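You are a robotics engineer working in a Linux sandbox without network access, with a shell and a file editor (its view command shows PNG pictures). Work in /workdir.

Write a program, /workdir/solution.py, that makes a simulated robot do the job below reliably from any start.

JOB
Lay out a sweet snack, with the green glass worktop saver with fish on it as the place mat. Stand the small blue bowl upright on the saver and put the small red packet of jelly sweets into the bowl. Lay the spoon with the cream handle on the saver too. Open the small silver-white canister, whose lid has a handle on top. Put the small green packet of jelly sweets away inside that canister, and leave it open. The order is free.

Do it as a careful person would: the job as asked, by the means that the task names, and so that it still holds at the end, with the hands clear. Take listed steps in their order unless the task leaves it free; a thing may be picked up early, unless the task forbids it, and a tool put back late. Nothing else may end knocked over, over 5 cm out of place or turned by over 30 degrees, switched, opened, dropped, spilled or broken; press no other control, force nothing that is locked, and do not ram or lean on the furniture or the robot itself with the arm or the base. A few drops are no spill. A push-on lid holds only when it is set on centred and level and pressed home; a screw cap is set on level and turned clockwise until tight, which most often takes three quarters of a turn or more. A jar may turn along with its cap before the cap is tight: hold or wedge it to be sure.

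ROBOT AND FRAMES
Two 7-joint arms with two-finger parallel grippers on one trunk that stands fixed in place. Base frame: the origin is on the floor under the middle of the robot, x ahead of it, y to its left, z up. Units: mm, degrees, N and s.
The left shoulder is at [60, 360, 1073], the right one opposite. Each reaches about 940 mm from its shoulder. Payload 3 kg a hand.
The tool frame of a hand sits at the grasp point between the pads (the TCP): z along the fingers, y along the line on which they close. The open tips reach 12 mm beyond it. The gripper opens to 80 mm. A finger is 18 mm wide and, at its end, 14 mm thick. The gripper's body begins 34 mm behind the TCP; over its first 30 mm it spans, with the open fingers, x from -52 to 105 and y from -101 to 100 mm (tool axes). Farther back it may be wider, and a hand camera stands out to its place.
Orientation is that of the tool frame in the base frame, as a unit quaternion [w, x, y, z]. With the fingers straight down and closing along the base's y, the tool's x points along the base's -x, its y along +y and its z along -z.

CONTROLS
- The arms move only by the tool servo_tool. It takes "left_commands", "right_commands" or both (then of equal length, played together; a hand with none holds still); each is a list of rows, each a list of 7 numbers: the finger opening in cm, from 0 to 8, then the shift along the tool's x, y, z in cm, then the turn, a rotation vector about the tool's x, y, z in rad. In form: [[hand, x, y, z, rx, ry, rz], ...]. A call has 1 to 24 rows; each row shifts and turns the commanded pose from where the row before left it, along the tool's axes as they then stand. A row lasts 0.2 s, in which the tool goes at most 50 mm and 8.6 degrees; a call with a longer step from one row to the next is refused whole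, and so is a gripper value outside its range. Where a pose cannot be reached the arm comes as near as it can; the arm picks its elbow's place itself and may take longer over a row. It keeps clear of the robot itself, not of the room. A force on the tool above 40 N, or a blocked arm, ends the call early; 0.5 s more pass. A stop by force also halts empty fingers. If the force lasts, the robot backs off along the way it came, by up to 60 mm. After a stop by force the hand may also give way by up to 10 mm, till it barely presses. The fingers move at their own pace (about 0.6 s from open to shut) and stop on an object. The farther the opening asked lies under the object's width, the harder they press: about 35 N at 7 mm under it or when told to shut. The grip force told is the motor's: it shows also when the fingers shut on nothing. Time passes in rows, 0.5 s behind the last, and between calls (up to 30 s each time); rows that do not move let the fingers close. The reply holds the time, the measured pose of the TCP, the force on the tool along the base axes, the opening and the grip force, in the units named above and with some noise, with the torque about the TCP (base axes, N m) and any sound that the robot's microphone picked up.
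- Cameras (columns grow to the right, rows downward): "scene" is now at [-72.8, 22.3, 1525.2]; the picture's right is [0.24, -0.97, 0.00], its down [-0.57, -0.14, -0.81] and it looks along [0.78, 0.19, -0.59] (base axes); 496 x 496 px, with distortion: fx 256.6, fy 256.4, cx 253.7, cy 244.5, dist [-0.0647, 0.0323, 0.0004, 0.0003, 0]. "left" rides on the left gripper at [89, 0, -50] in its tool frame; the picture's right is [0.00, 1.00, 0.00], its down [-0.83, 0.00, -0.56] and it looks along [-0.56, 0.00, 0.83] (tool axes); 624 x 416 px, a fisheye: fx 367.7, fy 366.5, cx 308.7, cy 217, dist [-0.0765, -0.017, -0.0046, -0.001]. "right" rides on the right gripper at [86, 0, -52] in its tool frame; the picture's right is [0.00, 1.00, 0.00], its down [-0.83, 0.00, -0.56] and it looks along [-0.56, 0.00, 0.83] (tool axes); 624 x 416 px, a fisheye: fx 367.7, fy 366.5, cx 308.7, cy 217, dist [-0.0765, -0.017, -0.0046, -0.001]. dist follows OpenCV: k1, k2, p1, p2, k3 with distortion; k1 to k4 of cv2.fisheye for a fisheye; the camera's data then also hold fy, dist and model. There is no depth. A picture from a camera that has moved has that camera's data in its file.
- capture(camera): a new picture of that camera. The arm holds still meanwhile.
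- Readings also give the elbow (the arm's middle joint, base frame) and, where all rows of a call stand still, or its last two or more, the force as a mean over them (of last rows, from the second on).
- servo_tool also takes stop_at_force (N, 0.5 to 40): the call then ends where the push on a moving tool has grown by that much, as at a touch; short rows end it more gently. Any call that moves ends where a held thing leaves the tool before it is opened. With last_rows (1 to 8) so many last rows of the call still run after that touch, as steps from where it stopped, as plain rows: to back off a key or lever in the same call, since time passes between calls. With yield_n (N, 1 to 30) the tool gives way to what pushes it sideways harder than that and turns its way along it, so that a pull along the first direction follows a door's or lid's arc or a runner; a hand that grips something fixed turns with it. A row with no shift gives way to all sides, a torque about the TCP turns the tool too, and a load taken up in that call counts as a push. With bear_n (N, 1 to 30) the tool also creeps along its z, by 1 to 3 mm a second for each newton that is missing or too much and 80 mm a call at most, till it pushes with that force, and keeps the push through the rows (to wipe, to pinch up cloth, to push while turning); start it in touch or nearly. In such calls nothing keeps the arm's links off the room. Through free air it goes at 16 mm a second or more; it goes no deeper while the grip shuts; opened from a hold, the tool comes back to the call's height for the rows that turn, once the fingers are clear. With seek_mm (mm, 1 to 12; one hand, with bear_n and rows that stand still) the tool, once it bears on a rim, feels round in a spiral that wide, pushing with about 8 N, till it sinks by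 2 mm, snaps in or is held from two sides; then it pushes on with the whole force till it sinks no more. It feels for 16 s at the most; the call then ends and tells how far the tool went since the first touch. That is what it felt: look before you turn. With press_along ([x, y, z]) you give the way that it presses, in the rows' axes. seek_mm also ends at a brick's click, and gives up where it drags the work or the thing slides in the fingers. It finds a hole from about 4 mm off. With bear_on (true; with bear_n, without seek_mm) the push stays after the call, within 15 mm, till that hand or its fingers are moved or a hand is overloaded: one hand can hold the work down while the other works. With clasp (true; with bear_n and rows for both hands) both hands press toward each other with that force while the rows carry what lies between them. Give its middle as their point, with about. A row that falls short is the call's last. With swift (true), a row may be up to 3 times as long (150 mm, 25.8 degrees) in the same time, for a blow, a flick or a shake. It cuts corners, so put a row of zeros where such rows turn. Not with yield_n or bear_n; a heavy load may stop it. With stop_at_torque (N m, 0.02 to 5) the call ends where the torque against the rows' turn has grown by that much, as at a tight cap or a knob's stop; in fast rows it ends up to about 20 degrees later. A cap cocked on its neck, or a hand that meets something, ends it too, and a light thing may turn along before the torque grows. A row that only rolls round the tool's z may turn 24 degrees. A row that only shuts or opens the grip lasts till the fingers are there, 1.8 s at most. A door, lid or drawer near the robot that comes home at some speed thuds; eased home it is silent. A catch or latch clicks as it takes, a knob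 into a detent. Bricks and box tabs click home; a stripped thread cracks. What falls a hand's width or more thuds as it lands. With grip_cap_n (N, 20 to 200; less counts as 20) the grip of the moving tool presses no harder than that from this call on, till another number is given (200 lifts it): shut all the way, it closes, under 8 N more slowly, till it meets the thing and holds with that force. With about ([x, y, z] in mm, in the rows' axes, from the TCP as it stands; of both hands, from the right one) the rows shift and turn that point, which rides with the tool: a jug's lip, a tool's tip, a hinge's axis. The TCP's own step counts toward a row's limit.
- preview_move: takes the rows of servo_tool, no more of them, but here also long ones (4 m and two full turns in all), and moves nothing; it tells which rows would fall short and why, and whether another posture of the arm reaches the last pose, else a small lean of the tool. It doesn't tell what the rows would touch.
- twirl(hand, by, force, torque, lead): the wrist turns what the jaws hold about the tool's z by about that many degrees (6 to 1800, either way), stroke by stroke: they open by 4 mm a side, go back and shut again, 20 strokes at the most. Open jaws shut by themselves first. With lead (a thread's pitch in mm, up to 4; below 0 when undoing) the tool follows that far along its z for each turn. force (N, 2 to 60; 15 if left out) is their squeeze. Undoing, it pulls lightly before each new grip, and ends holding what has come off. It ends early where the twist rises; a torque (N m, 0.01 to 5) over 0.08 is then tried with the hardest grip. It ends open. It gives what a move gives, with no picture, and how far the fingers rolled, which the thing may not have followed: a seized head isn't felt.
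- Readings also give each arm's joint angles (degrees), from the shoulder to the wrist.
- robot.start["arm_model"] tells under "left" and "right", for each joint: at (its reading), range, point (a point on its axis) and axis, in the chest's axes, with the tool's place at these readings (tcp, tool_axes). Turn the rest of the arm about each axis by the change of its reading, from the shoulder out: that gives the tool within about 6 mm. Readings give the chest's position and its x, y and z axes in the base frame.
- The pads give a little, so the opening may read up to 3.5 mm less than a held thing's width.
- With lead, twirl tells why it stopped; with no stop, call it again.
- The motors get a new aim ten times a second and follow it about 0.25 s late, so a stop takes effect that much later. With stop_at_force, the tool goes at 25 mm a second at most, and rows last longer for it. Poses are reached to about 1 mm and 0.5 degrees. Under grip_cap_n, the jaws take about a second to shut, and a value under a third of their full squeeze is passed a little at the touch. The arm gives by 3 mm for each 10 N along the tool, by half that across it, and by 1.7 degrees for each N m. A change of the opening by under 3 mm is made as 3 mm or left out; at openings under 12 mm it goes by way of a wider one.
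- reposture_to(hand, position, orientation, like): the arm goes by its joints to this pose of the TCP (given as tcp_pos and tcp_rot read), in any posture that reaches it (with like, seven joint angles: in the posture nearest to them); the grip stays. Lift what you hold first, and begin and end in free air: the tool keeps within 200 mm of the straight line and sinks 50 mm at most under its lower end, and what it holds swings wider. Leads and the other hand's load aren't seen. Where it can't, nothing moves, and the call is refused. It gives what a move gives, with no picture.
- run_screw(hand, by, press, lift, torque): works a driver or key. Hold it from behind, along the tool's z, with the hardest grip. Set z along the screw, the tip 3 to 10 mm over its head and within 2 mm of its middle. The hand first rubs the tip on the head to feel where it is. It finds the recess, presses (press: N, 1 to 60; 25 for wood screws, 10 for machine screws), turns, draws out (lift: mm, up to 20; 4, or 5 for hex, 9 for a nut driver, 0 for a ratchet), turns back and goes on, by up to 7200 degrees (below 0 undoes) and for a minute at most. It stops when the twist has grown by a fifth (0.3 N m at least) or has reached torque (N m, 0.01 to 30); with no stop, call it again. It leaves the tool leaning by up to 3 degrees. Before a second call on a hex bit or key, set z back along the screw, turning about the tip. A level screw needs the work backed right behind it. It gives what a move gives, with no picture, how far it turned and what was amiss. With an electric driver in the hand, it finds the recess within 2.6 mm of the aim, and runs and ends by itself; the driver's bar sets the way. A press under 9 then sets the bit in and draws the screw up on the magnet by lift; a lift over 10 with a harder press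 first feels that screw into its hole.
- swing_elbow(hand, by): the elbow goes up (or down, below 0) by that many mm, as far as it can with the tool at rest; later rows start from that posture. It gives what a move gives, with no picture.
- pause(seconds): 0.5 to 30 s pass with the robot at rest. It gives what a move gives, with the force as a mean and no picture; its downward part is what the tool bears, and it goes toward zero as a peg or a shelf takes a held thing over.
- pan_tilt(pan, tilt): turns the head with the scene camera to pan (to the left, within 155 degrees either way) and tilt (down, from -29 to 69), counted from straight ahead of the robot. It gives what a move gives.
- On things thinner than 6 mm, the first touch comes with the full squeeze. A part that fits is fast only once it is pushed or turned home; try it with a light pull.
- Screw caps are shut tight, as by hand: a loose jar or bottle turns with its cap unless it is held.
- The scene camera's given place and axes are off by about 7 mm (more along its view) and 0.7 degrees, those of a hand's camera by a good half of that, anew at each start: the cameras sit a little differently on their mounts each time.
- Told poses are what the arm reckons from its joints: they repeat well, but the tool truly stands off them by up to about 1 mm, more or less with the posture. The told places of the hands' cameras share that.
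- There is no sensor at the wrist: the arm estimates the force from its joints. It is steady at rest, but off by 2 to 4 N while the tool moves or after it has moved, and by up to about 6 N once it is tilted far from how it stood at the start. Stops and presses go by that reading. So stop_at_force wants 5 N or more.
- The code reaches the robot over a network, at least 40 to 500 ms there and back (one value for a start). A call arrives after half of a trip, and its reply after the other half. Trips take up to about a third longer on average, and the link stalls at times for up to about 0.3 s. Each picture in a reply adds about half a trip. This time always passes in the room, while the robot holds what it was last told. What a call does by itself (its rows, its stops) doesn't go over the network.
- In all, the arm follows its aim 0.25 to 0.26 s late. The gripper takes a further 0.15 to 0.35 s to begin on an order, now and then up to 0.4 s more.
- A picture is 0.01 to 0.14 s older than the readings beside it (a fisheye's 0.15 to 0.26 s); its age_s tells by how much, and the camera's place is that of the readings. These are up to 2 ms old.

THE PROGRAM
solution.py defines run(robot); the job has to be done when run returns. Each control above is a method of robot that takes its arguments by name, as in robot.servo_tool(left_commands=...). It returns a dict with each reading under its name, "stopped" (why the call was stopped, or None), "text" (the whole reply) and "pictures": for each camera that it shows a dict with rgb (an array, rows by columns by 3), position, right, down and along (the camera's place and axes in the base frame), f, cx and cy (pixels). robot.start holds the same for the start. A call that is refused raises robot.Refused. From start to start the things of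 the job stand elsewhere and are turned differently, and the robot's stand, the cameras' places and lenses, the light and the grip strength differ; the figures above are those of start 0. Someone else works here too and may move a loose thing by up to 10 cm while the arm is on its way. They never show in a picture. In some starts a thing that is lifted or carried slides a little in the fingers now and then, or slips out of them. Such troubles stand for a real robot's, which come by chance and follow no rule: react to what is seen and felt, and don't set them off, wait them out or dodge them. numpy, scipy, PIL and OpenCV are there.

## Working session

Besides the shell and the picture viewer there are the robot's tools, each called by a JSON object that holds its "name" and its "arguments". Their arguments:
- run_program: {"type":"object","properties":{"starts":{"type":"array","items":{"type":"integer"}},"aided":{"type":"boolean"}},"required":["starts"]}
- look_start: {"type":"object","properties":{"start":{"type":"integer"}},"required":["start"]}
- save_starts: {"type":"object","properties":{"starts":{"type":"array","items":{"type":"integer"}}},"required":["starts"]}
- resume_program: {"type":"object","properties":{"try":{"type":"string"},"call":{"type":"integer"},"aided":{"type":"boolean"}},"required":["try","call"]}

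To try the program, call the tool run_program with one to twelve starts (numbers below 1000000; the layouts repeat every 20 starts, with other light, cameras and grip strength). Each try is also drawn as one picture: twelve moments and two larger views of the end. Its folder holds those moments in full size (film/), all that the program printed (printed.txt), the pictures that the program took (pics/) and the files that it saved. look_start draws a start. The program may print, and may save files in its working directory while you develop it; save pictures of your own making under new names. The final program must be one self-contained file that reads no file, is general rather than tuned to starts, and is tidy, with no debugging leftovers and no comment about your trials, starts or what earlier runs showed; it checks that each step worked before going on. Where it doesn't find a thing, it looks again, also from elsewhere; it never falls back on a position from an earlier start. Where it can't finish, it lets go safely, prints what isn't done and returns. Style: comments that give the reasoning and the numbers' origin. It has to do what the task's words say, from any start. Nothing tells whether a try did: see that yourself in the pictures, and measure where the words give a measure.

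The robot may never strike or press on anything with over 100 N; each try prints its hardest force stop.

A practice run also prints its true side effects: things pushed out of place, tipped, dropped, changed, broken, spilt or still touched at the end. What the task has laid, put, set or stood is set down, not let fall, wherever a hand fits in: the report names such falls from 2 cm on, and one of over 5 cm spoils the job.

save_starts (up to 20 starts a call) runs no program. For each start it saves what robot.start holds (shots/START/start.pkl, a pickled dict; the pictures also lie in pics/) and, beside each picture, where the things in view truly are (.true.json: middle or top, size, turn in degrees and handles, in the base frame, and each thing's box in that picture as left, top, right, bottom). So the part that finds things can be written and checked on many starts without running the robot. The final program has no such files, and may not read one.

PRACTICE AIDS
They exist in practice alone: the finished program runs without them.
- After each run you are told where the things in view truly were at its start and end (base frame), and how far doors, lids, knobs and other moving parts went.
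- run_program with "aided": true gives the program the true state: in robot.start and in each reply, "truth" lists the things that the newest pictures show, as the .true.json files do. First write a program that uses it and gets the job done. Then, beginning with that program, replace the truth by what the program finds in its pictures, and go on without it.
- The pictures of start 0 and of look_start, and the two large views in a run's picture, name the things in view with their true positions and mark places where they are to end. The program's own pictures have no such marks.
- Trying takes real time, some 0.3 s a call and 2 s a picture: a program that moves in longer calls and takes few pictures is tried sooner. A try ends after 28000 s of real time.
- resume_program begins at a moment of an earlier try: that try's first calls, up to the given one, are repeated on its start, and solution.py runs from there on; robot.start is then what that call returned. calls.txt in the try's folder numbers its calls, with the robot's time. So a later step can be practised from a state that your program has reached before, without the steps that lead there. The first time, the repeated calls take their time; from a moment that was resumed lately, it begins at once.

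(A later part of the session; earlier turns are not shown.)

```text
   #153 t358 r rows 18  p [ 807.  -186.  1149.6] q [   0   33   21   66  -14   68 -170] w 29.6 F [-2.4, -0.8, 0.0] 
 LOOK #154 r [ 807 -186 1150   10   15    0] cpu 0.4: bowl!! 10,-12 | HELD green packet [0. 1. 3.] tilt [90] | canis 0,-2 | bottl at [803  68 931]
   #155 t360 r rows 2  p [ 807.2 -188.7 1150. ] q [  -1   33   21   66  -14   68 -171] w 29.6 F [-2.6, -0.2, -0.1] 
   #156 t365 r rows 24 g p [ 811.4 -190.  1032. ] q [   0   40   20   70  -15   64 -170] w 29.2 F [-0.1, -1.3, -1.3] 
   #157 t367 r rows 3 g p [ 811.7 -187.4 1018.3] q [   0   41   20   70  -15   63 -170] w 29.2 F [-0.8, -2.4, -1.5] 
PUT green packet right [ 811.7 -187.4 1018.3   10.1    8.2   -0. ] foot 936.5 F [-0.8, -2.4, -1.5]
   #158 t368 r rows 1  p [ 811.7 -187.4 1017.8] q [   0   41   20   70  -15   63 -170] w 37.4 F [-0.7, -2.2, -0.8] 
   #159 t370 r rows 6 g p [ 808.  -188.  1042.4] q [   0   40   20   69  -15   66 -170] w 37.4 F [0.1, -0.6, -0.6] 
   #160 t372 r rows 3  p [ 801.6 -188.1 1088.3] q [   0   37   21   66  -14   70 -171] w 37.4 F [-0.9, -0.8, -1.2] 
   #161 t374 r rows 8  p [ 699.7 -187.3 1278.8] q [  -3   -2   20  105  -22   39 -146] w 37.4 F [-1.6, -0.8, -0.8] 
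 LOOK #162 r [ 700 -187 1279   -4   42    0] cpu 0.4: saver 1,-2 -1d | bowl 3,-8 | red p 2,-8,z-7 | green -2,-1,z22 | lid -0,-3 | canis -1,-3 | bottl at [800  72 931] | jar at [984 126 985]
   #163 t376 r rows 1  p [ 700.7 -188.2 1280.1] q [  -3   -2   20  105  -22   39 -146] w 37.4 F [-2.5, -1.0, -0.9] 
 LOOK #164 r [ 701 -188 1280   -5   42    0] cpu 0.4: saver 2,-2 -1d | bowl 3,-9 | red p 2,-9,z-7 | green -2,0,z22 | lid -0,-3 | canis -1,-2 | bottl at [801  72 931] | jar at [984 126 985]
   #165 t380 r rows 10  p [ 520.8 -469.7 1281. ] q [  -7  -37   -5  138  -12   37 -166] w 37.4 F [-1.3, -0.9, -1.4] 
   #166 t382 l rows 7  p [ 639.9  339.8 1279.8] q [   4  -17    0  122  -17   36 -155] w 67.7 F [1.2, 0.1, 0.4] 
 LOOK #167 l [ 640  340 1280   11   42    0] cpu 0.4: saver 0,3 -0d | bowl 4,3 | spoon 3,3 1d | red p 3,3,z-7 | bottl at [802  83 931] | jar at [987 137 985]
   #168 t385 l rows 7  p [ 520.2  470.8 1278.7] q [  -2  -37   -9  139  -17   37 -163] w 67.7 F [0.7, -1.7, 0.7] 
The snack is laid out and the green packet is in the open canister.
END t 384.9 cpu 52.169021471

start 28: the program ran to its end; ended at 227 s after 109 calls; force stops 0; side effects: none; picture: runs/011_start28/film.png
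truly, at the start (base frame, mm): cereal bowl middle [916.0, 340.0, 938.0], turned 0.0 degrees; glass worktop saver middle [701.0, 335.0, 913.0], turned 0.0 degrees; jelly packet middle [712.0, 22.0, 925.0], turned 42.0 degrees; dessert spoon middle [617.0, -11.0, 914.0], turned -85.0 degrees; canister middle [888.0, -43.0, 977.0], turned 137.0 degrees; jelly packet middle [749.0, -113.0, 925.0], turned 58.0 degrees
truly, at the end (base frame, mm): cereal bowl middle [685.0, 281.0, 944.0], turned 9.0 degrees; glass worktop saver middle [701.0, 335.0, 913.0], turned 0.0 degrees; jelly packet middle [684.0, 282.0, 951.0], turned 40.0 degrees; dessert spoon middle [705.0, 438.0, 920.0], turned 1.0 degrees; canister middle [888.0, -43.0, 977.0], turned 137.0 degrees; jelly packet middle [889.0, -45.0, 956.0], turned 3.0 degrees; kitchen scale tare button middle [632.0, -402.0, 938.0], slid to -0.0 (shut 0.0, open 3.0); kettle lid middle [700.0, 792.0, 1135.0], turned to -0.0 degrees (shut 0.0, open 82.0); wipes pack middle [775.0, -355.0, 994.0]; wipes pack middle [750.0, -350.0, 964.0]; kitchen scale middle [720.0, -357.0, 929.0], turned 0.0 degrees; kettle switch middle [591.0, 755.0, 948.0], turned to 0.0 degrees (shut 0.0, open 14.0); medicine bottle cap middle [883.0, -316.0, 1068.0], turned -50.0 degrees; electric kettle middle [695.0, 768.0, 1028.0], turned -100.0 degrees
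truly, parts that move: kettle lid turns from 0 (shut) to 82 (open) degrees: -0 at the start, -0 to -0 on the way, -0 at the end; kettle switch turns from 0 (shut) to 14 (open) degrees: 0 at the start, 0 to 0 on the way, 0 at the end; kitchen scale tare button slides from 0 (shut) to 3 (open) mm: -0 at the start, -0 to -0 on the way, -0 at the end; dishwasher program dial turns from 0 (shut) to 240 (open) degrees: 0 at the start, 0 to 0 on the way, 0 at the end; end cupboard top drawer slides from 0 (shut) to 380 (open) mm: 0 at the start, 0 to 0 on the way, 0 at the end
25.9] q [  54   24  -23  104  -38   30 -105] w 60.2 F [3.2, -3.9, -0.3] 
   #93 t198 r rows 9 g p [711.6   1.9 992.3] q [  51   31  -22  100  -37   27 -106] w 60.2 F [1.8, -5.8, 0.1] 
   #94 t200 r rows 1  p [711.1   2.3 992.2] q [  51   31  -22  100  -37   27 -106] w 29.9 F [2.3, -6.4, 0.0] 
TAKE green packet ('right', array([711.1,   2.3, 992.2, -10.9,  39.8,   0. ]), 29.9) t 199.6
   #95 t204 r rows 17  p [ 884.9  -43.7 1150.4] q [  18   44    6   60   -7   29 -176] w 29.9 F [0.8, -3.8, -2.0] 
 LOOK #96 r [ 885  -44 1150   20   47    0] cpu 0.4: HELD green packet [ 1.  1. -0.] tilt [91] | canis 1,0 | bottl 1,-0 | jar at [998 216 985]
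   #97 t206 r rows 2  p [ 884.8  -44.  1150.4] q [  18   44    5   60   -7   29 -175] w 29.9 F [0.1, -3.3, -2.9] 
   #98 t211 r rows 24 g p [ 890.   -42.4 1035.5] q [  19   52    4   59   -6   28 -176] w 29.9 F [-0.3, -2.0, -2.3] 
PUT green packet right [ 890.   -42.4 1035.5   19.9   40.1   -0. ] foot 953.1 F [-0.3, -2.0, -2.3]
   #99 t212 r rows 1  p [ 890.   -42.2 1035.3] q [  19   52    4   59   -7   28 -176] w 37.9 F [-1.2, -0.8, -1.8] 
   #100 t214 r rows 5 g p [ 875.2  -47.9 1053.8] q [  18   47    4   66   -7   27 -175] w 37.9 F [2.3, -2.5, -1.4] 
   #101 t215 r rows 3  p [ 847.7  -57.2 1089. ] q [  18   38    4   76   -7   26 -174] w 37.9 F [-0.3, -3.1, -3.4] 
   #102 t217 r rows 8  p [ 701.4  -44.1 1281.4] q [  33    9   -4   91  -25   45 -140] w 37.9 F [1.2, -2.7, -1.7] 
 LOOK #103 r [ 701  -44 1281    1   42    0] cpu 0.3: saver 2,2 -1d | bowl 1,1 | red p 2,-0,z-7 | green -2,1,z22 | lid -1,2 | canis -1,-1 | bottl 1,0 | jar at [996 218 985]
   #104 t218 r rows 1  p [ 698.9  -42.1 1280.8] q [  33    8   -4   92  -26   44 -139] w 37.9 F [1.6, -2.2, -1.6] 
 LOOK #105 r [ 699  -42 1281    1   42    0] cpu 0.6: saver 3,4 -1d | bowl 2,3 | red p 3,2,z-7 | green -2,2,z22 | lid -0,2 | canis -1,0 | bottl 2,2 | jar at [999 221 985]
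   #106 t223 r rows 14  p [ 518.4 -469.1 1280. ] q [  20  -41  -25  137  -37   44 -148] w 37.9 F [-0.5, -4.8, -2.2] 
   #107 t224 l rows 6  p [ 660.6  440.8 1280.8] q [  17  -14  -22  117  -21   35 -158] w 79.8 F [0.0, -1.4, -0.3] 
 LOOK #108 l [ 661  441 1281   16   42    0] cpu 0.4: saver 5,4 0d | bowl 4,5 | spoon 6,4 0d | red p 5,4,z-7 | bottl at [816 168 931] | jar at [1002  223  985]
   #109 t227 l rows 6  p [ 520.2  470.3 1279. ] q [  11  -39  -19  138  -29   40 -154] w 79.8 F [3.1, -1.9, -0.9] 
The snack is laid out and the green packet is in the open canister.
END t 226.7 cpu 29.668614808

start 29: the program ran to its end; ended at 293 s after 120 calls; force stops 0; side effects: none; picture: runs/011_start29/film.png
truly, at the start (base frame, mm): cereal bowl middle [905.0, 315.0, 938.0], turned 0.0 degrees; glass worktop saver middle [654.0, 315.0, 913.0], turned 4.0 degrees; jelly packet middle [789.0, -112.0, 925.0], turned 94.0 degrees; dessert spoon middle [620.0, -85.0, 914.0], turned -9.0 degrees; canister middle [762.0, 39.0, 977.0], turned -179.0 degrees; jelly packet middle [597.0, -264.0, 925.0], turned -142.0 degrees; lid middle [762.0, 39.0, 1053.0], turned -179.0 degrees
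truly, at the end (base frame, mm): cereal bowl middle [637.0, 258.0, 944.0], turned 38.0 degrees; glass worktop saver middle [654.0, 315.0, 913.0], turned 4.0 degrees; jelly packet middle [637.0, 258.0, 951.0], turned 39.0 degrees; dessert spoon middle [665.0, 423.0, 920.0], turned 12.0 degrees; canister middle [762.0, 39.0, 977.0], turned -179.0 degrees; jelly packet middle [764.0, 38.0, 956.0], turned 9.0 degrees; kettle lid middle [650.0, 692.0, 1135.0], turned to -0.0 degrees (shut 0.0, open 82.0); kitchen scale tare button middle [582.0, -502.0, 938.0], slid to -0.0 (shut 0.0, open 3.0); wipes pack middle [725.0, -455.0, 994.0]; wipes pack middle [700.0, -450.0, 964.0]; electric kettle middle [645.0, 668.0, 1028.0], turned -100.0 degrees; medicine bottle cap middle [833.0, -416.0, 1068.0], turned -50.0 degrees; kettle switch middle [541.0, 655.0, 948.0], turned to 0.0 degrees (shut 0.0, open 14.0); kitchen scale middle [670.0, -457.0, 929.0], turned 0.0 degrees; medicine bottle middle [833.0, -416.0, 996.0], turned -50.0 degrees; kettle base middle [650.0, 695.0, 921.0], turned -100.0 degrees
truly, parts that move: kettle lid turns from 0 (shut) to 82 (open) degrees: -0 at the start, -0 to -0 on the way, -0 at the end; kettle switch turns from 0 (shut) to 14 (open) degrees: 0 at the start, 0 to 0 on the way, 0 at the end; kitchen scale tare button slides from 0 (shut) to 3 (open) mm: -0 at the start, -0 to -0 on the way, -0 at the end; dishwasher program dial turns from 0 (shut) to 240 (open) degrees: 0 at the start, 0 to 0 on the way, 0 at the end; end cupboard top drawer slides from 0 (shut) to 380 (open) mm: 0 at the start, 0 to 0 on the way, 0 at the end; kitchen roll turns from 0 (shut) to 360 (open) degrees: 0 at the start, 0 to 0 on the way, 0 at the end
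4   -7   51 -146] w 60.3 F [1.4, -2.5, 0.1] 
   #104 t261 l rows 9 g p [ 655.9 -113.7  991.5] q [  43   36   -4   83   -7   48 -146] w 60.3 F [0.3, 0.1, 1.9] 
   #105 t263 l rows 1  p [ 655.8 -113.8  991.9] q [  43   36   -4   83   -7   48 -146] w 29.7 F [0.7, 0.3, 2.0] 
TAKE green packet ('left', array([ 655.8, -113.8,  991.9,  -10.3,   15.6,   -0.1]), 29.7) t 262.7
   #106 t267 l rows 18  p [ 763.    40.3 1150. ] q [  30   28   -7   75   -3   55 -164] w 29.7 F [1.5, -2.5, -1.5] 
 LOOK #107 l [ 763   40 1150  -10   23    0] cpu 0.4: saver 2,-11 0d | bowl 9,-3 | red p 9,-3,z-7 | HELD green packet [ 1. -1. -0.] tilt [89] | canis -2,-1 | bottl 1,-1
   #108 t270 l rows 2  p [ 760.7   38.  1149.3] q [  31   28   -7   75   -4   55 -163] w 29.7 F [1.7, -0.7, -1.9] 
   #109 t275 l rows 24 g p [ 763.7   37.4 1031.1] q [  30   35   -7   79    0   50 -164] w 29.7 F [1.8, -1.8, 2.1] 
   #110 t277 l rows 3 g p [ 765.2   36.9 1021.2] q [  30   36   -6   78   -1   51 -164] w 29.7 F [3.3, -1.0, 0.7] 
PUT green packet left [ 765.2   36.9 1021.2  -10.2   15.6    0.1] foot 939.2 F [3.3, -1.0, 0.7]
   #111 t278 l rows 1  p [ 765.6   37.1 1021.4] q [  30   36   -6   78    0   51 -165] w 37.5 F [2.1, -1.7, -0.2] 
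   #112 t280 l rows 5 g p [ 759.    38.1 1045.4] q [  30   34   -6   78   -1   53 -164] w 37.5 F [2.1, -1.9, 0.1] 
   #113 t281 l rows 3  p [ 747.    40.3 1089.6] q [  30   30   -6   78   -2   57 -164] w 37.5 F [1.2, -1.2, -0.5] 
   #114 t284 l rows 7  p [ 700.    37.2 1279.5] q [  38    9  -10   91  -24   45 -140] w 37.5 F [2.7, -1.9, 0.4] 
 LOOK #115 l [ 700   37 1280   -2   42    0] cpu 0.5: saver 2,-2 -1d | bowl 3,2 | red p 3,2,z-7 | green -4,1,z22 | canis -2,0 | bottl 0,1 | jar at [988 194 985]
   #116 t286 l rows 1  p [ 700.1   38.4 1279.5] q [  38    9  -10   91  -25   44 -139] w 37.5 F [1.4, -1.3, 0.3] 
 LOOK #117 l [ 700   38 1280   -1   42    0] cpu 0.4: saver 2,-2 -1d | red p 1,3,z-7 | green -4,1,z22 | canis -2,0 | bottl 0,1 | jar at [988 195 985]
   #118 t290 l rows 12  p [ 618.7  425.  1280.7] q [  27  -23  -29  124  -31   38 -150] w 37.5 F [1.8, -1.4, 1.5] 
 LOOK #119 l [ 619  425 1281   15   42    0] cpu 0.3: saver -2,2 -1d | bowl 1,1 | spoon 2,2 -0d | red p 1,1,z-7 | green -5,-2,z22 | canis -3,-3 | bottl at [773 153 931] | jar at [986 192 985]
   #120 t292 l rows 5  p [ 520.8  471.2 1280.2] q [  20  -41  -26  137  -37   44 -149] w 37.5 F [1.7, -2.4, -1.0] 
The snack is laid out and the green packet is in the open canister.
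END t 292.4 cpu 30.988886688

start 30: the program ran to its end; ended at 319 s after 157 calls; force stops 0; side effects: none; picture: runs/011_start30/film.png
truly, at the start (base frame, mm): cereal bowl middle [905.0, 279.0, 938.0], turned 0.0 degrees; glass worktop saver middle [690.0, 274.0, 913.0], turned 0.0 degrees; jelly packet middle [661.0, -213.0, 925.0], turned -114.0 degrees; dessert spoon middle [607.0, 1.0, 914.0], turned 4.0 degrees; canister middle [840.0, -43.0, 977.0], turned -129.0 degrees; jelly packet middle [837.0, -167.0, 925.0], turned 173.0 degrees; medicine bottle cap middle [833.0, -416.0, 1068.0], turned -50.0 degrees
truly, at the end (base frame, mm): cereal bowl middle [669.0, 298.0, 944.0], turned 22.0 degrees; glass worktop saver middle [690.0, 274.0, 913.0], turned 0.0 degrees; jelly packet middle [668.0, 301.0, 951.0], turned -120.0 degrees; dessert spoon middle [643.0, 179.0, 920.0], turned 2.0 degrees; canister middle [840.0, -42.0, 977.0], turned -130.0 degrees; jelly packet middle [840.0, -41.0, 956.0], turned -109.0 degrees; kettle lid middle [650.0, 692.0, 1135.0], turned to -0.0 degrees (shut 0.0, open 82.0); kitchen scale tare button middle [582.0, -502.0, 938.0], slid to -0.0 (shut 0.0, open 3.0); wipes pack middle [725.0, -455.0, 994.0]; wipes pack middle [700.0, -450.0, 964.0]; electric kettle middle [645.0, 668.0, 1028.0], turned -100.0 degrees; medicine bottle cap middle [833.0, -416.0, 1068.0], turned -50.0 degrees; kettle switch middle [541.0, 655.0, 948.0], turned to 0.0 degrees (shut 0.0, open 14.0); kitchen scale middle [670.0, -457.0, 929.0], turned 0.0 degrees; medicine bottle middle [833.0, -416.0, 996.0], turned -50.0 degrees; kettle base middle [650.0, 695.0, 921.0], turned -100.0 degrees
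truly, parts that move: kettle lid turns from 0 (shut) to 82 (open) degrees: -0 at the start, -0 to -0 on the way, -0 at the end; kettle switch turns from 0 (shut) to 14 (open) degrees: 0 at the start, 0 to 0 on the way, 0 at the end; kitchen scale tare button slides from 0 (shut) to 3 (open) mm: -0 at the start, -0 to -0 on the way, -0 at the end; dishwasher program dial turns from 0 (shut) to 240 (open) degrees: 0 at the start, 0 to 0 on the way, 0 at the end; end cupboard top drawer slides from 0 (shut) to 380 (open) mm: 0 at the start, 0 to 0 on the way, 0 at the end
, -1.0] 
 LOOK #140 l [ 599 -130 1061   32   40    0] cpu 0.7: green 0,2 31d | lid -1,4
   #141 t289 l rows 3  p [ 624.4 -109.2 1026.9] q [ 34  34  18  84 -55  68 -77] w 59.8 F [0.2, 4.9, 0.3] 
   #142 t291 l rows 9 g p [649.1 -96.6 991.7] q [ 33  37  16  84 -57  63 -76] w 59.8 F [-0.5, 4.1, 1.0] 
   #143 t293 l rows 1  p [649.1 -96.6 991.8] q [ 33  37  16  84 -57  63 -76] w 29.7 F [-0.2, 4.1, 0.8] 
TAKE green packet ('left', array([649.1, -96.6, 991.8,  30.6,  40.2,  -0.2]), 29.7) t 293.2
   #144 t298 l rows 20  p [ 835.3  -38.3 1149.6] q [   8   45   30   63  -43   32 -150] w 29.7 F [-1.2, 4.0, 1.0] 
 LOOK #145 l [ 835  -38 1150  -20   47    0] cpu 0.2: HELD green packet [ 0. -0.  1.] tilt [90] | lid 3,3 | canis 1,1 | jar at [986 163 985]
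   #146 t299 l rows 2  p [ 835.3  -41.3 1149. ] q [   9   45   30   63  -43   33 -150] w 29.7 F [-1.1, 2.6, 1.3] 
   #147 t305 l rows 23 g p [ 840.1  -40.3 1036.4] q [  10   53   28   62  -43   32 -150] w 29.7 F [1.9, 0.7, -1.2] 
PUT green packet left [ 840.1  -40.3 1036.4  -19.9   40.2   -0.3] foot 954.6 F [1.9, 0.7, -1.2]
   #148 t306 l rows 1  p [ 840.1  -40.3 1036.3] q [  10   53   28   62  -43   32 -150] w 37.8 F [1.8, 1.0, -0.7] 
   #149 t308 l rows 6 g p [ 824.8  -34.9 1055.4] q [   8   48   29   69  -43   31 -149] w 37.8 F [0.4, 2.4, 1.2] 
   #150 t309 l rows 3  p [ 798.   -24.1 1089.1] q [   5   40   31   78  -42   31 -148] w 37.8 F [-1.3, 2.1, 3.1] 
   #151 t311 l rows 8  p [ 700.4  -41.  1281.1] q [  12   20   30   77  -40   54 -132] w 37.8 F [0.3, 2.9, 2.7] 
 LOOK #152 l [ 700  -41 1281   -4   42    0] cpu 0.4: saver -3,-0 1d | bowl -2,0 | red p -1,-3,z-7 | green -1,2,z22 | lid 2,3 | canis -1,3 | bottl -0,3 | jar at [983 163 985]
   #153 t313 l rows 1  p [ 700.1  -42.3 1280. ] q [  12   20   30   78  -41   54 -131] w 37.8 F [0.4, 2.0, 2.6] 
 LOOK #154 l [ 700  -42 1280   -4   42    0] cpu 0.4: saver -4,-1 1d | bowl -3,0 | red p -2,-3,z-7 | green -1,2,z22 | lid 2,3 | canis -1,3 | bottl -1,2 | jar at [984 164 985]
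   #155 t315 l rows 8  p [ 600.7  181.3 1279.8] q [   0  -19   18  122  -14   37 -149] w 37.8 F [1.7, 2.5, 0.6] 
 LOOK #156 l [ 601  181 1280    2   42    0] cpu 0.4: saver -2,4 1d | bowl -2,4 | spoon!! 19,4 1d | red p -1,1,z-7 | green 3,6,z22 | lid at [ 751 -197  932] | canis 3,7 | bottl 0,5
   #157 t318 l rows 10  p [ 519.   469.7 1281. ] q [  -7  -37   -4  139  -12   37 -166] w 37.8 F [1.3, 2.5, 0.8] 
The snack is laid out and the green packet is in the open canister.
END t 318.5 cpu 52.949262551

start 32: the program ran to its end; ended at 311 s after 124 calls; force stops 0; side effects: none; picture: runs/011_start32/film.png
truly, at the start (base frame, mm): cereal bowl middle [905.0, 292.0, 938.0], turned 0.0 degrees; glass worktop saver middle [690.0, 287.0, 913.0], turned 0.0 degrees; jelly packet middle [630.0, -202.0, 925.0], turned -131.0 degrees; dessert spoon middle [620.0, -46.0, 914.0], turned 153.0 degrees; canister middle [814.0, -60.0, 977.0], turned -7.0 degrees; jelly packet middle [814.0, -184.0, 925.0], turned 115.0 degrees
truly, at the end (base frame, mm): cereal bowl middle [692.0, 309.0, 944.0], turned 7.0 degrees; glass worktop saver middle [690.0, 287.0, 913.0], turned 0.0 degrees; jelly packet middle [692.0, 308.0, 952.0], turned -127.0 degrees; dessert spoon middle [693.0, 186.0, 920.0], turned 180.0 degrees; canister middle [814.0, -60.0, 977.0], turned -7.0 degrees; jelly packet middle [820.0, -59.0, 956.0], turned 18.0 degrees; kitchen scale tare button middle [582.0, -402.0, 938.0], slid to -0.0 (shut 0.0, open 3.0); wipes pack middle [725.0, -355.0, 994.0]; kettle lid middle [650.0, 792.0, 1135.0], turned to -0.0 degrees (shut 0.0, open 82.0); wipes pack middle [700.0, -350.0, 964.0]; kitchen scale middle [670.0, -357.0, 929.0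], turned 0.0 degrees; medicine bottle cap middle [833.0, -316.0, 1068.0], turned -50.0 degrees; electric kettle middle [645.0, 768.0, 1028.0], turned -100.0 degrees; kettle switch middle [541.0, 755.0, 948.0], turned to 0.0 degrees (shut 0.0, open 14.0)
truly, parts that move: kettle lid turns from 0 (shut) to 82 (open) degrees: -0 at the start, -0 to -0 on the way, -0 at the end; kettle switch turns from 0 (shut) to 14 (open) degrees: 0 at the start, 0 to 0 on the way, 0 at the end; kitchen scale tare button slides from 0 (shut) to 3 (open) mm: -0 at the start, -0 to -0 on the way, -0 at the end; end cupboard top drawer slides from 0 (shut) to 380 (open) mm: 0 at the start, 0 to 0 on the way, 0 at the end; dishwasher program dial turns from 0 (shut) to 240 (open) degrees: 0 at the start, 0 to 0 on the way, 0 at the end
107 t275 r rows 1  p [ 602.1   14.  1075.4] q [  -6   18   49  105  -38   54 -110] w 60.4 F [-1.6, 0.6, -0.5] 
 LOOK #108 r [ 602   14 1075  -10   22    0] cpu 0.6: spoon -2,1 -0d | green -2,-1 79d | lid -1,1
   #109 t278 r rows 3  p [ 617.2    9.2 1033.6] q [  -5   22   46  106  -43   50 -107] w 60.4 F [-2.4, 1.6, -0.6] 
   #110 t281 r rows 9 g p [633.    6.1 991.4] q [  -3   27   42  105  -48   47 -105] w 60.4 F [-0.4, 0.7, -0.3] 
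   #111 t283 r rows 1  p [633.    6.2 991.7] q [  -3   27   42  105  -48   47 -104] w 29.8 F [-0.5, 1.0, -0.8] 
TAKE green packet ('right', array([633. ,   6.2, 991.7, -10.4,  22.1,   0.2]), 29.8) t 283.0
   #112 t288 r rows 18  p [ 813.1  -59.  1149.1] q [  -6   41   45   67  -43   57 -150] w 29.8 F [-2.2, 2.2, -0.2] 
 LOOK #113 r [ 813  -59 1149   10   29    0] cpu 0.4: bowl 3,-3 | spoon -3,2 1d | HELD green packet [-1. -0. -1.] tilt [90] | canis -0,0 | bottl -1,-0
   #114 t290 r rows 2  p [ 814.1  -60.1 1150.1] q [  -6   41   46   67  -42   56 -149] w 29.8 F [-1.3, 1.9, -1.7] 
   #115 t296 r rows 24 g p [ 817.6  -59.1 1033.8] q [  -4   48   42   69  -43   54 -148] w 29.8 F [-1.6, 1.0, -1.5] 
   #116 t297 r rows 2 g p [ 818.8  -58.7 1025.9] q [  -4   49   42   68  -43   54 -149] w 29.8 F [-1.8, 1.4, -1.7] 
PUT green packet right [ 818.8  -58.7 1025.9   10.1   22.1    0.1] foot 944.2 F [-1.8, 1.4, -1.7]
   #117 t299 r rows 1  p [ 818.9  -58.8 1025.6] q [  -4   49   42   68  -43   54 -149] w 37.7 F [-1.8, 1.4, -0.8] 
   #118 t300 r rows 5 g p [ 808.7  -60.6 1048.3] q [  -5   46   43   71  -42   55 -149] w 37.7 F [-1.4, 0.6, 0.8] 
   #119 t302 r rows 3  p [ 792.9  -64.  1090.7] q [  -7   41   45   73  -40   57 -149] w 37.7 F [0.3, 2.2, 0.6] 
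   #120 t304 r rows 8  p [ 701.   -58.7 1279.9] q [ -17   11   51   92  -38   48 -133] w 37.7 F [-0.3, 1.3, -2.0] 
 LOOK #121 r [ 701  -59 1280    1   42    0] cpu 0.5: saver -1,2 0d | bowl -0,0 | spoon -3,3 0d | red p -0,1,z-8 | green -8,0,z22 | canis -2,1 | bottl -1,2 | jar at [986 175 985]
   #122 t307 r rows 1  p [ 699.8  -59.4 1279.9] q [ -18   11   50   93  -38   48 -133] w 37.7 F [-0.7, 2.1, -1.2] 
 LOOK #123 r [ 700  -59 1280    1   42    0] cpu 0.4: saver -1,3 -0d | bowl -1,1 | spoon -3,4 0d | red p -1,2,z-8 | green -8,0,z22 | canis -2,1 | bottl -1,2 | jar at [986 176 985]
   #124 t311 r rows 13  p [ 519.3 -470.6 1279.4] q [ -22  -37    7  139    3   36 -177] w 37.7 F [-0.2, 2.5, -2.0] 
The snack is laid out and the green packet is in the open canister.
END t 311.0 cpu 37.633346337

start 33: the program ran to its end; ended at 285 s after 119 calls; force stops 0; side effects: none; picture: runs/011_start33/film.png
truly, at the start (base frame, mm): cereal bowl middle [905.0, 389.0, 938.0], turned 0.0 degrees; glass worktop saver middle [690.0, 384.0, 913.0], turned 0.0 degrees; jelly packet middle [745.0, 55.0, 925.0], turned -106.0 degrees; dessert spoon middle [613.0, 1.0, 914.0], turned -112.0 degrees; canister middle [883.0, -6.0, 977.0], turned 117.0 degrees; jelly packet middle [596.0, -236.0, 925.0], turned 5.0 degrees; medicine bottle cap middle [833.0, -366.0, 1068.0], turned -50.0 degrees; wipes pack middle [725.0, -405.0, 994.0]; wipes pack middle [700.0, -400.0, 964.0]; lid middle [883.0, -6.0, 1053.0], turned 117.0 degrees; kettle lid middle [650.0, 742.0, 1135.0], turned to -0.0 degrees (shut 0.0, open 82.0)
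truly, at the end (base frame, mm): cereal bowl middle [689.0, 423.0, 944.0], turned -15.0 degrees; glass worktop saver middle [690.0, 384.0, 913.0], turned 0.0 degrees; jelly packet middle [689.0, 424.0, 953.0], turned -110.0 degrees; dessert spoon middle [690.0, 288.0, 920.0], turned -180.0 degrees; canister middle [883.0, -6.0, 977.0], turned 117.0 degrees; jelly packet middle [885.0, -4.0, 956.0], turned -50.0 degrees; kitchen scale tare button middle [582.0, -452.0, 938.0], slid to -0.0 (shut 0.0, open 3.0); wipes pack middle [725.0, -405.0, 994.0]; wipes pack middle [700.0, -400.0, 964.0]; medicine bottle cap middle [833.0, -366.0, 1068.0], turned -50.0 degrees; kitchen scale middle [670.0, -407.0, 929.0], turned 0.0 degrees; electric kettle middle [645.0, 718.0, 1028.0], turned -100.0 degrees; kettle switch middle [541.0, 705.0, 948.0], turned to 0.0 degrees (shut 0.0, open 14.0); medicine bottle middle [833.0, -366.0, 996.0], turned -50.0 degrees
truly, parts that move: kettle lid turns from 0 (shut) to 82 (open) degrees: -0 at the start, -0 to -0 on the way, -0 at the end; kettle switch turns from 0 (shut) to 14 (open) degrees: 0 at the start, 0 to 0 on the way, 0 at the end; kitchen scale tare button slides from 0 (shut) to 3 (open) mm: -0 at the start, -0 to -0 on the way, -0 at the end; dishwasher program dial turns from 0 (shut) to 240 (open) degrees: 0 at the start, 0 to 0 on the way, 0 at the end; end cupboard top drawer slides from 0 (shut) to 380 (open) mm: 0 at the start, 0 to 0 on the way, 0 at the end; kitchen roll turns from 0 (shut) to 360 (open) degrees: 0 at the start, 0 to 0 on the way, 0 at the end
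 | jar at [994 276 985]
   #102 t250 r rows 8  p [ 615.9  -24.6 1061.1] q [  58    9  -25  119  -48   31 -100] w 45.9 F [0.3, -0.6, 2.5] 
   #103 t252 r rows 1  p [ 615.9  -24.7 1061.2] q [  58    9  -25  119  -48   31 -100] w 59.9 F [0.1, -0.7, 1.9] 
 LOOK #104 r [ 616  -25 1061   -8   40    0] cpu 0.5: green 1,1 89d | lid 2,1 | bottl 4,4
   #105 t255 r rows 3  p [ 647.   -31.5 1026. ] q [  58   16  -29  116  -44   26 -102] w 59.9 F [1.2, -0.5, 3.3] 
   #106 t257 r rows 9 g p [676.3 -37.1 992.5] q [  55   23  -28  112  -42   22 -102] w 59.9 F [-0.1, 0.0, 2.4] 
   #107 t259 r rows 1  p [676.3 -37.2 992.4] q [  55   23  -28  112  -42   22 -102] w 29.8 F [0.3, 0.1, 2.1] 
TAKE green packet ('right', array([676.3, -37.2, 992.4, -10. ,  39.8,  -0. ]), 29.8) t 259.3
   #108 t264 r rows 18  p [ 879.5   -6.  1150.9] q [  23   47    0   54   -6   31 -173] w 29.8 F [-1.4, -0.5, 1.4] 
 LOOK #109 r [ 880   -6 1151   20   47    0] cpu 0.3: spoon -1,5 1d | HELD green packet [1. 1. 0.] tilt [90] | canis 2,3 | bottl 2,4 | jar at [989 276 985]
   #110 t266 r rows 2  p [ 880.4   -4.2 1150.2] q [  23   48    1   53   -5   32 -173] w 29.8 F [-2.0, -0.9, 1.0] 
   #111 t271 r rows 23 g p [ 885.3   -2.5 1035.9] q [  23   56    2   52   -7   32 -172] w 29.8 F [-0.6, 0.5, 1.1] 
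PUT green packet right [ 885.3   -2.5 1035.9   20.    40.2    0.1] foot 953.3 F [-0.6, 0.5, 1.1]
   #112 t273 r rows 1  p [ 885.4   -2.6 1035.5] q [  23   56    2   52   -7   32 -172] w 37.8 F [-0.9, 1.0, 1.9] 
   #113 t275 r rows 5 g p [ 870.5   -7.9 1054.9] q [  24   50   -1   61   -4   29 -173] w 37.8 F [-0.3, -0.2, 1.9] 
   #114 t276 r rows 3  p [ 842.7  -18.1 1089. ] q [  24   40   -1   72   -5   28 -173] w 37.8 F [0.1, 0.2, 1.8] 
   #115 t279 r rows 8  p [ 700.3   -1.4 1279.3] q [  42   13  -10   86  -24   46 -140] w 37.8 F [0.0, -0.6, 3.0] 
 LOOK #116 r [ 700   -1 1279    3   42    0] cpu 0.4: saver 4,7 -0d | bowl 5,5 | spoon 3,6 1d | red p 5,4,z-9 | green -0,0,z22 | canis 2,2 | bottl 4,5 | jar at [993 276 985]
   #117 t281 r rows 1  p [ 700.1   -2.5 1280.5] q [  42   13  -10   86  -24   47 -139] w 37.8 F [0.4, 0.0, 1.9] 
 LOOK #118 r [ 700   -2 1280    2   42    0] cpu 0.4: saver 4,7 -0d | bowl 5,5 | spoon 3,7 0d | red p 5,4,z-9 | green -0,0,z22 | canis 2,2 | bottl 5,5 | jar at [993 276 985]
   #119 t285 r rows 14  p [ 522.3 -471.5 1278.7] q [  25  -42  -29  136  -41   45 -146] w 37.8 F [1.5, -0.5, 2.9] 
The snack is laid out and the green packet is in the open canister.
END t 285.3 cpu 37.53957249

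start 34: the program ran to its end; ended at 315 s after 139 calls; force stops 0; side effects: none; picture: runs/011_start34/film.png
truly, at the start (base frame, mm): cereal bowl middle [905.0, 309.0, 938.0], turned 0.0 degrees; glass worktop saver middle [690.0, 304.0, 913.0], turned 0.0 degrees; jelly packet middle [850.0, -107.0, 925.0], turned -166.0 degrees; dessert spoon middle [582.0, -47.0, 914.0], turned 95.0 degrees; canister middle [804.0, 6.0, 977.0], turned 4.0 degrees; jelly packet middle [720.0, -123.0, 925.0], turned -144.0 degrees; lid middle [804.0, 6.0, 1053.0], turned 4.0 degrees; medicine bottle cap middle [833.0, -316.0, 1068.0], turned -50.0 degrees; wipes pack middle [725.0, -355.0, 994.0]; wipes pack middle [700.0, -350.0, 964.0]; kitchen scale middle [670.0, -357.0, 929.0], turned 0.0 degrees; kitchen scale tare button middle [582.0, -402.0, 938.0], slid to -0.0 (shut 0.0, open 3.0)
truly, at the end (base frame, mm): cereal bowl middle [713.0, 363.0, 944.0], turned 2.0 degrees; glass worktop saver middle [690.0, 304.0, 913.0], turned 0.0 degrees; jelly packet middle [713.0, 363.0, 953.0], turned -160.0 degrees; dessert spoon middle [695.0, 201.0, 920.0], turned -180.0 degrees; canister middle [804.0, 5.0, 977.0], turned 4.0 degrees; jelly packet middle [808.0, 3.0, 956.0], turned 18.0 degrees; kitchen scale tare button middle [582.0, -402.0, 938.0], slid to -0.0 (shut 0.0, open 3.0); wipes pack middle [725.0, -355.0, 994.0]; wipes pack middle [700.0, -350.0, 964.0]; kitchen scale middle [670.0, -357.0, 929.0], turned 0.0 degrees; medicine bottle cap middle [833.0, -316.0, 1068.0], turned -50.0 degrees; electric kettle middle [645.0, 768.0, 1028.0], turned -100.0 degrees; kettle switch middle [541.0, 755.0, 948.0], turned to 0.0 degrees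 (shut 0.0, open 14.0)
truly, parts that move: kitchen scale tare button slides from 0 (shut) to 3 (open) mm: -0 at the start, -0 to -0 on the way, -0 at the end; kettle lid turns from 0 (shut) to 82 (open) degrees: -0 at the start, -0 to -0 on the way, -0 at the end; kettle switch turns from 0 (shut) to 14 (open) degrees: 0 at the start, 0 to 0 on the way, 0 at the end; end cupboard top drawer slides from 0 (shut) to 380 (open) mm: 0 at the start, 0 to 0 on the way, 0 at the end; dishwasher program dial turns from 0 (shut) to 240 (open) degrees: 0 at the start, 0 to 0 on the way, 0 at the end
[0.8, 1.9, -0.3] 
   #122 t282 l rows 1  p [ 577.     7.3 1070.6] q [  13    4   23  122  -27   31 -134] w 60.0 F [0.0, 1.5, -0.2] 
 LOOK #123 l [ 577    7 1071   -9   28    0] cpu 0.9: spoon -1,-2 0d | green -1,-0 72d | lid 0,-1
   #124 t285 l rows 3  p [ 592.4    3.3 1032.3] q [  13   10   22  121  -33   28 -130] w 60.0 F [0.9, 0.6, -0.8] 
   #125 t288 l rows 10 g p [614.1   0.1 991.5] q [  14   17   19  118  -39   25 -127] w 60.0 F [1.5, 2.7, 0.0] 
   #126 t290 l rows 1  p [614.    0.2 991.5] q [  14   17   19  118  -39   25 -127] w 29.7 F [1.4, 2.3, 0.0] 
TAKE green packet ('left', array([614. ,   0.2, 991.5, -10.5,  28. ,   0. ]), 29.7) t 289.9
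   #127 t294 l rows 18  p [ 805.    4. 1150.] q [  10   36   24   71  -24   42 -162] w 29.7 F [0.9, 1.3, -1.4] 
 LOOK #128 l [ 805    4 1150  -20   35    0] cpu 0.4: HELD green packet [-0. -0.  0.] tilt [90] | lid 1,-0 | canis -2,-1
   #129 t296 l rows 2  p [ 803.5    3.9 1150.1] q [   9   35   24   72  -24   42 -162] w 29.7 F [0.6, 1.1, -2.0] 
   #130 t302 l rows 24 g p [ 806.9    2.7 1032.2] q [  10   43   22   73  -26   39 -161] w 29.7 F [-1.0, 1.3, -0.8] 
   #131 t302 l rows 1 g p [ 808.5    1.9 1028.8] q [  11   44   22   72  -26   41 -161] w 29.7 F [0.0, 0.9, -2.7] 
PUT green packet left [ 808.5    1.9 1028.8  -20.3   27.8    0.2] foot 947.2 F [0.0, 0.9, -2.7]
   #132 t304 l rows 1  p [ 808.5    1.9 1028.7] q [  11   44   22   72  -26   41 -161] w 37.7 F [-0.3, 0.6, -1.7] 
   #133 t306 l rows 6 g p [ 797.1    5.8 1050.7] q [  10   40   23   75  -25   41 -161] w 37.7 F [-0.9, 0.6, 0.0] 
   #134 t307 l rows 3  p [ 777.1   12.9 1090.7] q [   8   34   25   80  -24   43 -161] w 37.7 F [0.7, 0.9, -0.4] 
   #135 t309 l rows 7  p [ 700.7    3.  1279.5] q [  14   13   21   86  -33   49 -135] w 37.7 F [1.1, 2.4, -1.5] 
 LOOK #136 l [ 701    3 1280   -3   42    0] cpu 0.5: saver 1,-3 -1d | bowl 3,-3 | spoon 1,1 -1d | red p 3,-3,z-9 | green -5,1,z22 | lid 1,-0 | canis -1,-1 | bottl 2,-1 | jar at [987 188 985]
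   #137 t311 l rows 1  p [ 700.7    4.2 1280.8] q [  14   13   21   85  -33   49 -135] w 37.7 F [0.4, 2.2, 0.0] 
 LOOK #138 l [ 701    4 1281   -2   42    0] cpu 0.5: saver 1,-3 -1d | bowl 2,-4 | spoon 1,0 -0d | red p 2,-4,z-9 | green -5,1,z22 | lid 1,-0 | canis -1,-1 | bottl 2,-2 | jar at [986 187 985]
   #139 t315 l rows 14  p [ 516.3  468.9 1280.6] q [   1  -38  -12  139  -21   38 -160] w 37.7 F [0.6, 1.5, -2.1] 
The snack is laid out and the green packet is in the open canister.
END t 315.3 cpu 47.829300493

start 36: the program ran to its end; ended at 302 s after 137 calls; force stops 0; side effects: none; picture: runs/011_start36/film.png
truly, at the start (base frame, mm): cereal bowl middle [955.0, 317.0, 938.0], turned 0.0 degrees; glass worktop saver middle [740.0, 312.0, 913.0], turned 0.0 degrees; jelly packet middle [741.0, -284.0, 925.0], turned 168.0 degrees; dessert spoon middle [717.0, 4.0, 914.0], turned -118.0 degrees; canister middle [809.0, -166.0, 977.0], turned 93.0 degrees; jelly packet middle [628.0, -171.0, 925.0], turned -147.0 degrees; lid middle [809.0, -166.0, 1053.0], turned 93.0 degrees; kettle lid middle [700.0, 692.0, 1135.0], turned to -0.0 degrees (shut 0.0, open 82.0)
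truly, at the end (base frame, mm): cereal bowl middle [721.0, 352.0, 944.0], turned 3.0 degrees; glass worktop saver middle [740.0, 312.0, 913.0], turned 0.0 degrees; jelly packet middle [721.0, 352.0, 952.0], turned -170.0 degrees; dessert spoon middle [744.0, 217.0, 920.0], turned 180.0 degrees; canister middle [810.0, -164.0, 977.0], turned 93.0 degrees; jelly packet middle [813.0, -162.0, 956.0], turned -129.0 degrees; kettle lid middle [700.0, 692.0, 1135.0], turned to -0.0 degrees (shut 0.0, open 82.0); kitchen scale tare button middle [632.0, -502.0, 938.0], slid to -0.0 (shut 0.0, open 3.0); wipes pack middle [775.0, -455.0, 994.0]; electric kettle middle [695.0, 668.0, 1028.0], turned -100.0 degrees; kettle switch middle [591.0, 655.0, 948.0], turned to 0.0 degrees (shut 0.0, open 14.0); wipes pack middle [750.0, -450.0, 964.0]; kitchen scale middle [720.0, -457.0, 929.0], turned 0.0 degrees; medicine bottle cap middle [883.0, -416.0, 1068.0], turned -50.0 degrees
truly, parts that move: kettle lid turns from 0 (shut) to 82 (open) degrees: -0 at the start, -0 to -0 on the way, -0 at the end; kettle switch turns from 0 (shut) to 14 (open) degrees: 0 at the start, 0 to 0 on the way, 0 at the end; kitchen scale tare button slides from 0 (shut) to 3 (open) mm: -0 at the start, -0 to -0 on the way, -0 at the end; dishwasher program dial turns from 0 (shut) to 240 (open) degrees: 0 at the start, 0 to 0 on the way, 0 at the end; end cupboard top drawer slides from 0 (shut) to 380 (open) mm: 0 at the start, 0 to 0 on the way, 0 at the end
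   -8   40 -138] w 59.6 F [1.5, 0.3, 3.1] 
   #121 t272 r rows 1  p [668.7 -69.8 992.6] q [  38   21  -12  107   -8   40 -138] w 29.6 F [0.7, 0.0, 1.9] 
TAKE green packet ('right', array([668.7, -69.8, 992.6,  -8.9,  15.6,  -0.1]), 29.6) t 271.8
   #122 t276 r rows 17  p [ 810.1 -166.2 1151. ] q [  25   29  -12   74    0   55 -165] w 29.6 F [1.3, 1.9, 1.8] 
 LOOK #123 r [ 810 -166 1151    0   23    0] cpu 0.5: spoon 1,5 -1d | HELD green packet [ 3. -0.  0.] tilt [90] | lid 2,1 | canis 1,2 | bottl 3,-0
   #124 t278 r rows 2  p [ 809.7 -161.1 1149.9] q [  25   29  -12   74    0   56 -165] w 29.6 F [1.9, 0.7, 0.8] 
   #125 t283 r rows 24 g p [ 813.8 -161.5 1031.1] q [  24   37  -12   76    3   52 -166] w 29.6 F [0.3, 1.8, 0.6] 
   #126 t285 r rows 3 g p [ 815.3 -162.1 1020.9] q [  24   38  -11   76    3   52 -166] w 29.6 F [1.0, 2.4, -0.2] 
PUT green packet right [ 815.3 -162.1 1020.9   -0.3   15.4   -0.1] foot 938.2 F [1.0, 2.4, -0.2]
   #127 t286 r rows 1  p [ 815.1 -161.7 1021.4] q [  24   38  -11   76    3   52 -166] w 37.7 F [1.3, 3.1, 1.0] 
   #128 t288 r rows 5 g p [ 807.8 -161.4 1045.7] q [  24   35  -11   76    3   54 -166] w 37.7 F [1.1, 0.1, 1.9] 
   #129 t289 r rows 3  p [ 797.  -162.3 1089.1] q [  24   32  -11   76    2   58 -165] w 37.7 F [1.5, 1.0, 1.7] 
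   #130 t291 r rows 8  p [ 700.6 -161.9 1279.6] q [  33    0  -13  103  -24   41 -144] w 37.7 F [3.7, -0.3, 1.7] 
 LOOK #131 r [ 701 -162 1280   -3   42    0] cpu 0.9: saver 3,5 -0d | spoon 0,4 -1d | green -2,-1,z22 | lid 3,2 | canis 1,1 | bottl at [853 144 931] | jar at [1044  205  985]
   #132 t293 r rows 1  p [ 700.1 -162.  1279.6] q [  32    0  -13  103  -24   40 -144] w 37.7 F [0.5, 0.6, 1.3] 
 LOOK #133 r [ 700 -162 1280   -4   42    0] cpu 0.4: saver 2,6 -0d | spoon -1,6 -1d | red p 1,1,z-8 | green -2,-1,z22 | lid 2,3 | canis 1,1 | bottl at [852 145 931] | jar at [1044  207  985]
   #134 t297 r rows 11  p [ 520.8 -470.3 1280.3] q [  20  -41  -26  137  -38   44 -149] w 37.7 F [1.4, 2.5, -0.2] 
   #135 t299 l rows 7  p [ 672.2  352.3 1279.3] q [ -18  -12   18  116  -10   34 -160] w 79.9 F [1.9, -1.5, 0.2] 
 LOOK #136 l [ 672  352 1279   12   42    1] cpu 0.5: saver -2,-0 -0d | bowl -1,2 | spoon -4,1 -0d | red p -1,2,z-8 | lid at [793  20 932] | bottl -2,2 | jar at [1035  198  985]
   #137 t302 l rows 7  p [ 520.5  471.4 1279.3] q [ -19  -37    5  139    0   36 -176] w 79.9 F [2.6, -1.0, -0.6] 
The snack is laid out and the green packet is in the open canister.
END t 301.7 cpu 44.208932227
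```

```bash
cd /workdir; for s in 21 22 24 25 27 28 29 30 32 33 34 36; do echo "=== $s"; grep -E "Setback|REFUSED|Not done" runs/011_start$s/printed.txt | cut -c1-200; grep -oE "LOOK #[0-9]+ [lr] |[a-z ]{3,5}!! [^|]*" runs/011_start$s/printed.txt | grep -B1 '!!' | grep -v '^--' | paste -sd' ' | cut -c1-400; done
```

```text
=== 21
Setback: the green packet slipped out of the right hand.
Setback: the green packet slipped out of the right hand.

=== 22

=== 24
LOOK #88 r  spoon!! -56,-119 -102d 
=== 25
Setback: the spoon slipped out of the left hand.

=== 27
Setback: the left hand did not get hold of the spoon.
Setback: the bowl slipped out of the left hand.
Setback: the green packet slipped out of the right hand.
LOOK #45 l  saver!! 65,-51 -90d  LOOK #154 r   bowl!! 10,-12 
=== 28
LOOK #43 l  green!! -5,19 -20d
=== 29
Setback: the spoon slipped out of the left hand.
LOOK #27 l  green!! -9,-14 22d 
=== 30
Setback: the spoon slipped out of the left hand.
Setback: the place for the red packet keeps changing.
Setback: the green packet slipped out of the right hand.
LOOK #95 l  spoon!! 17,3 2d  LOOK #156 l  spoon!! 19,4 1d 
=== 32
LOOK #83 r  bottl!! 24,25,z-6
=== 33
Setback: there is no room for the red packet.

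=== 34

=== 36
```

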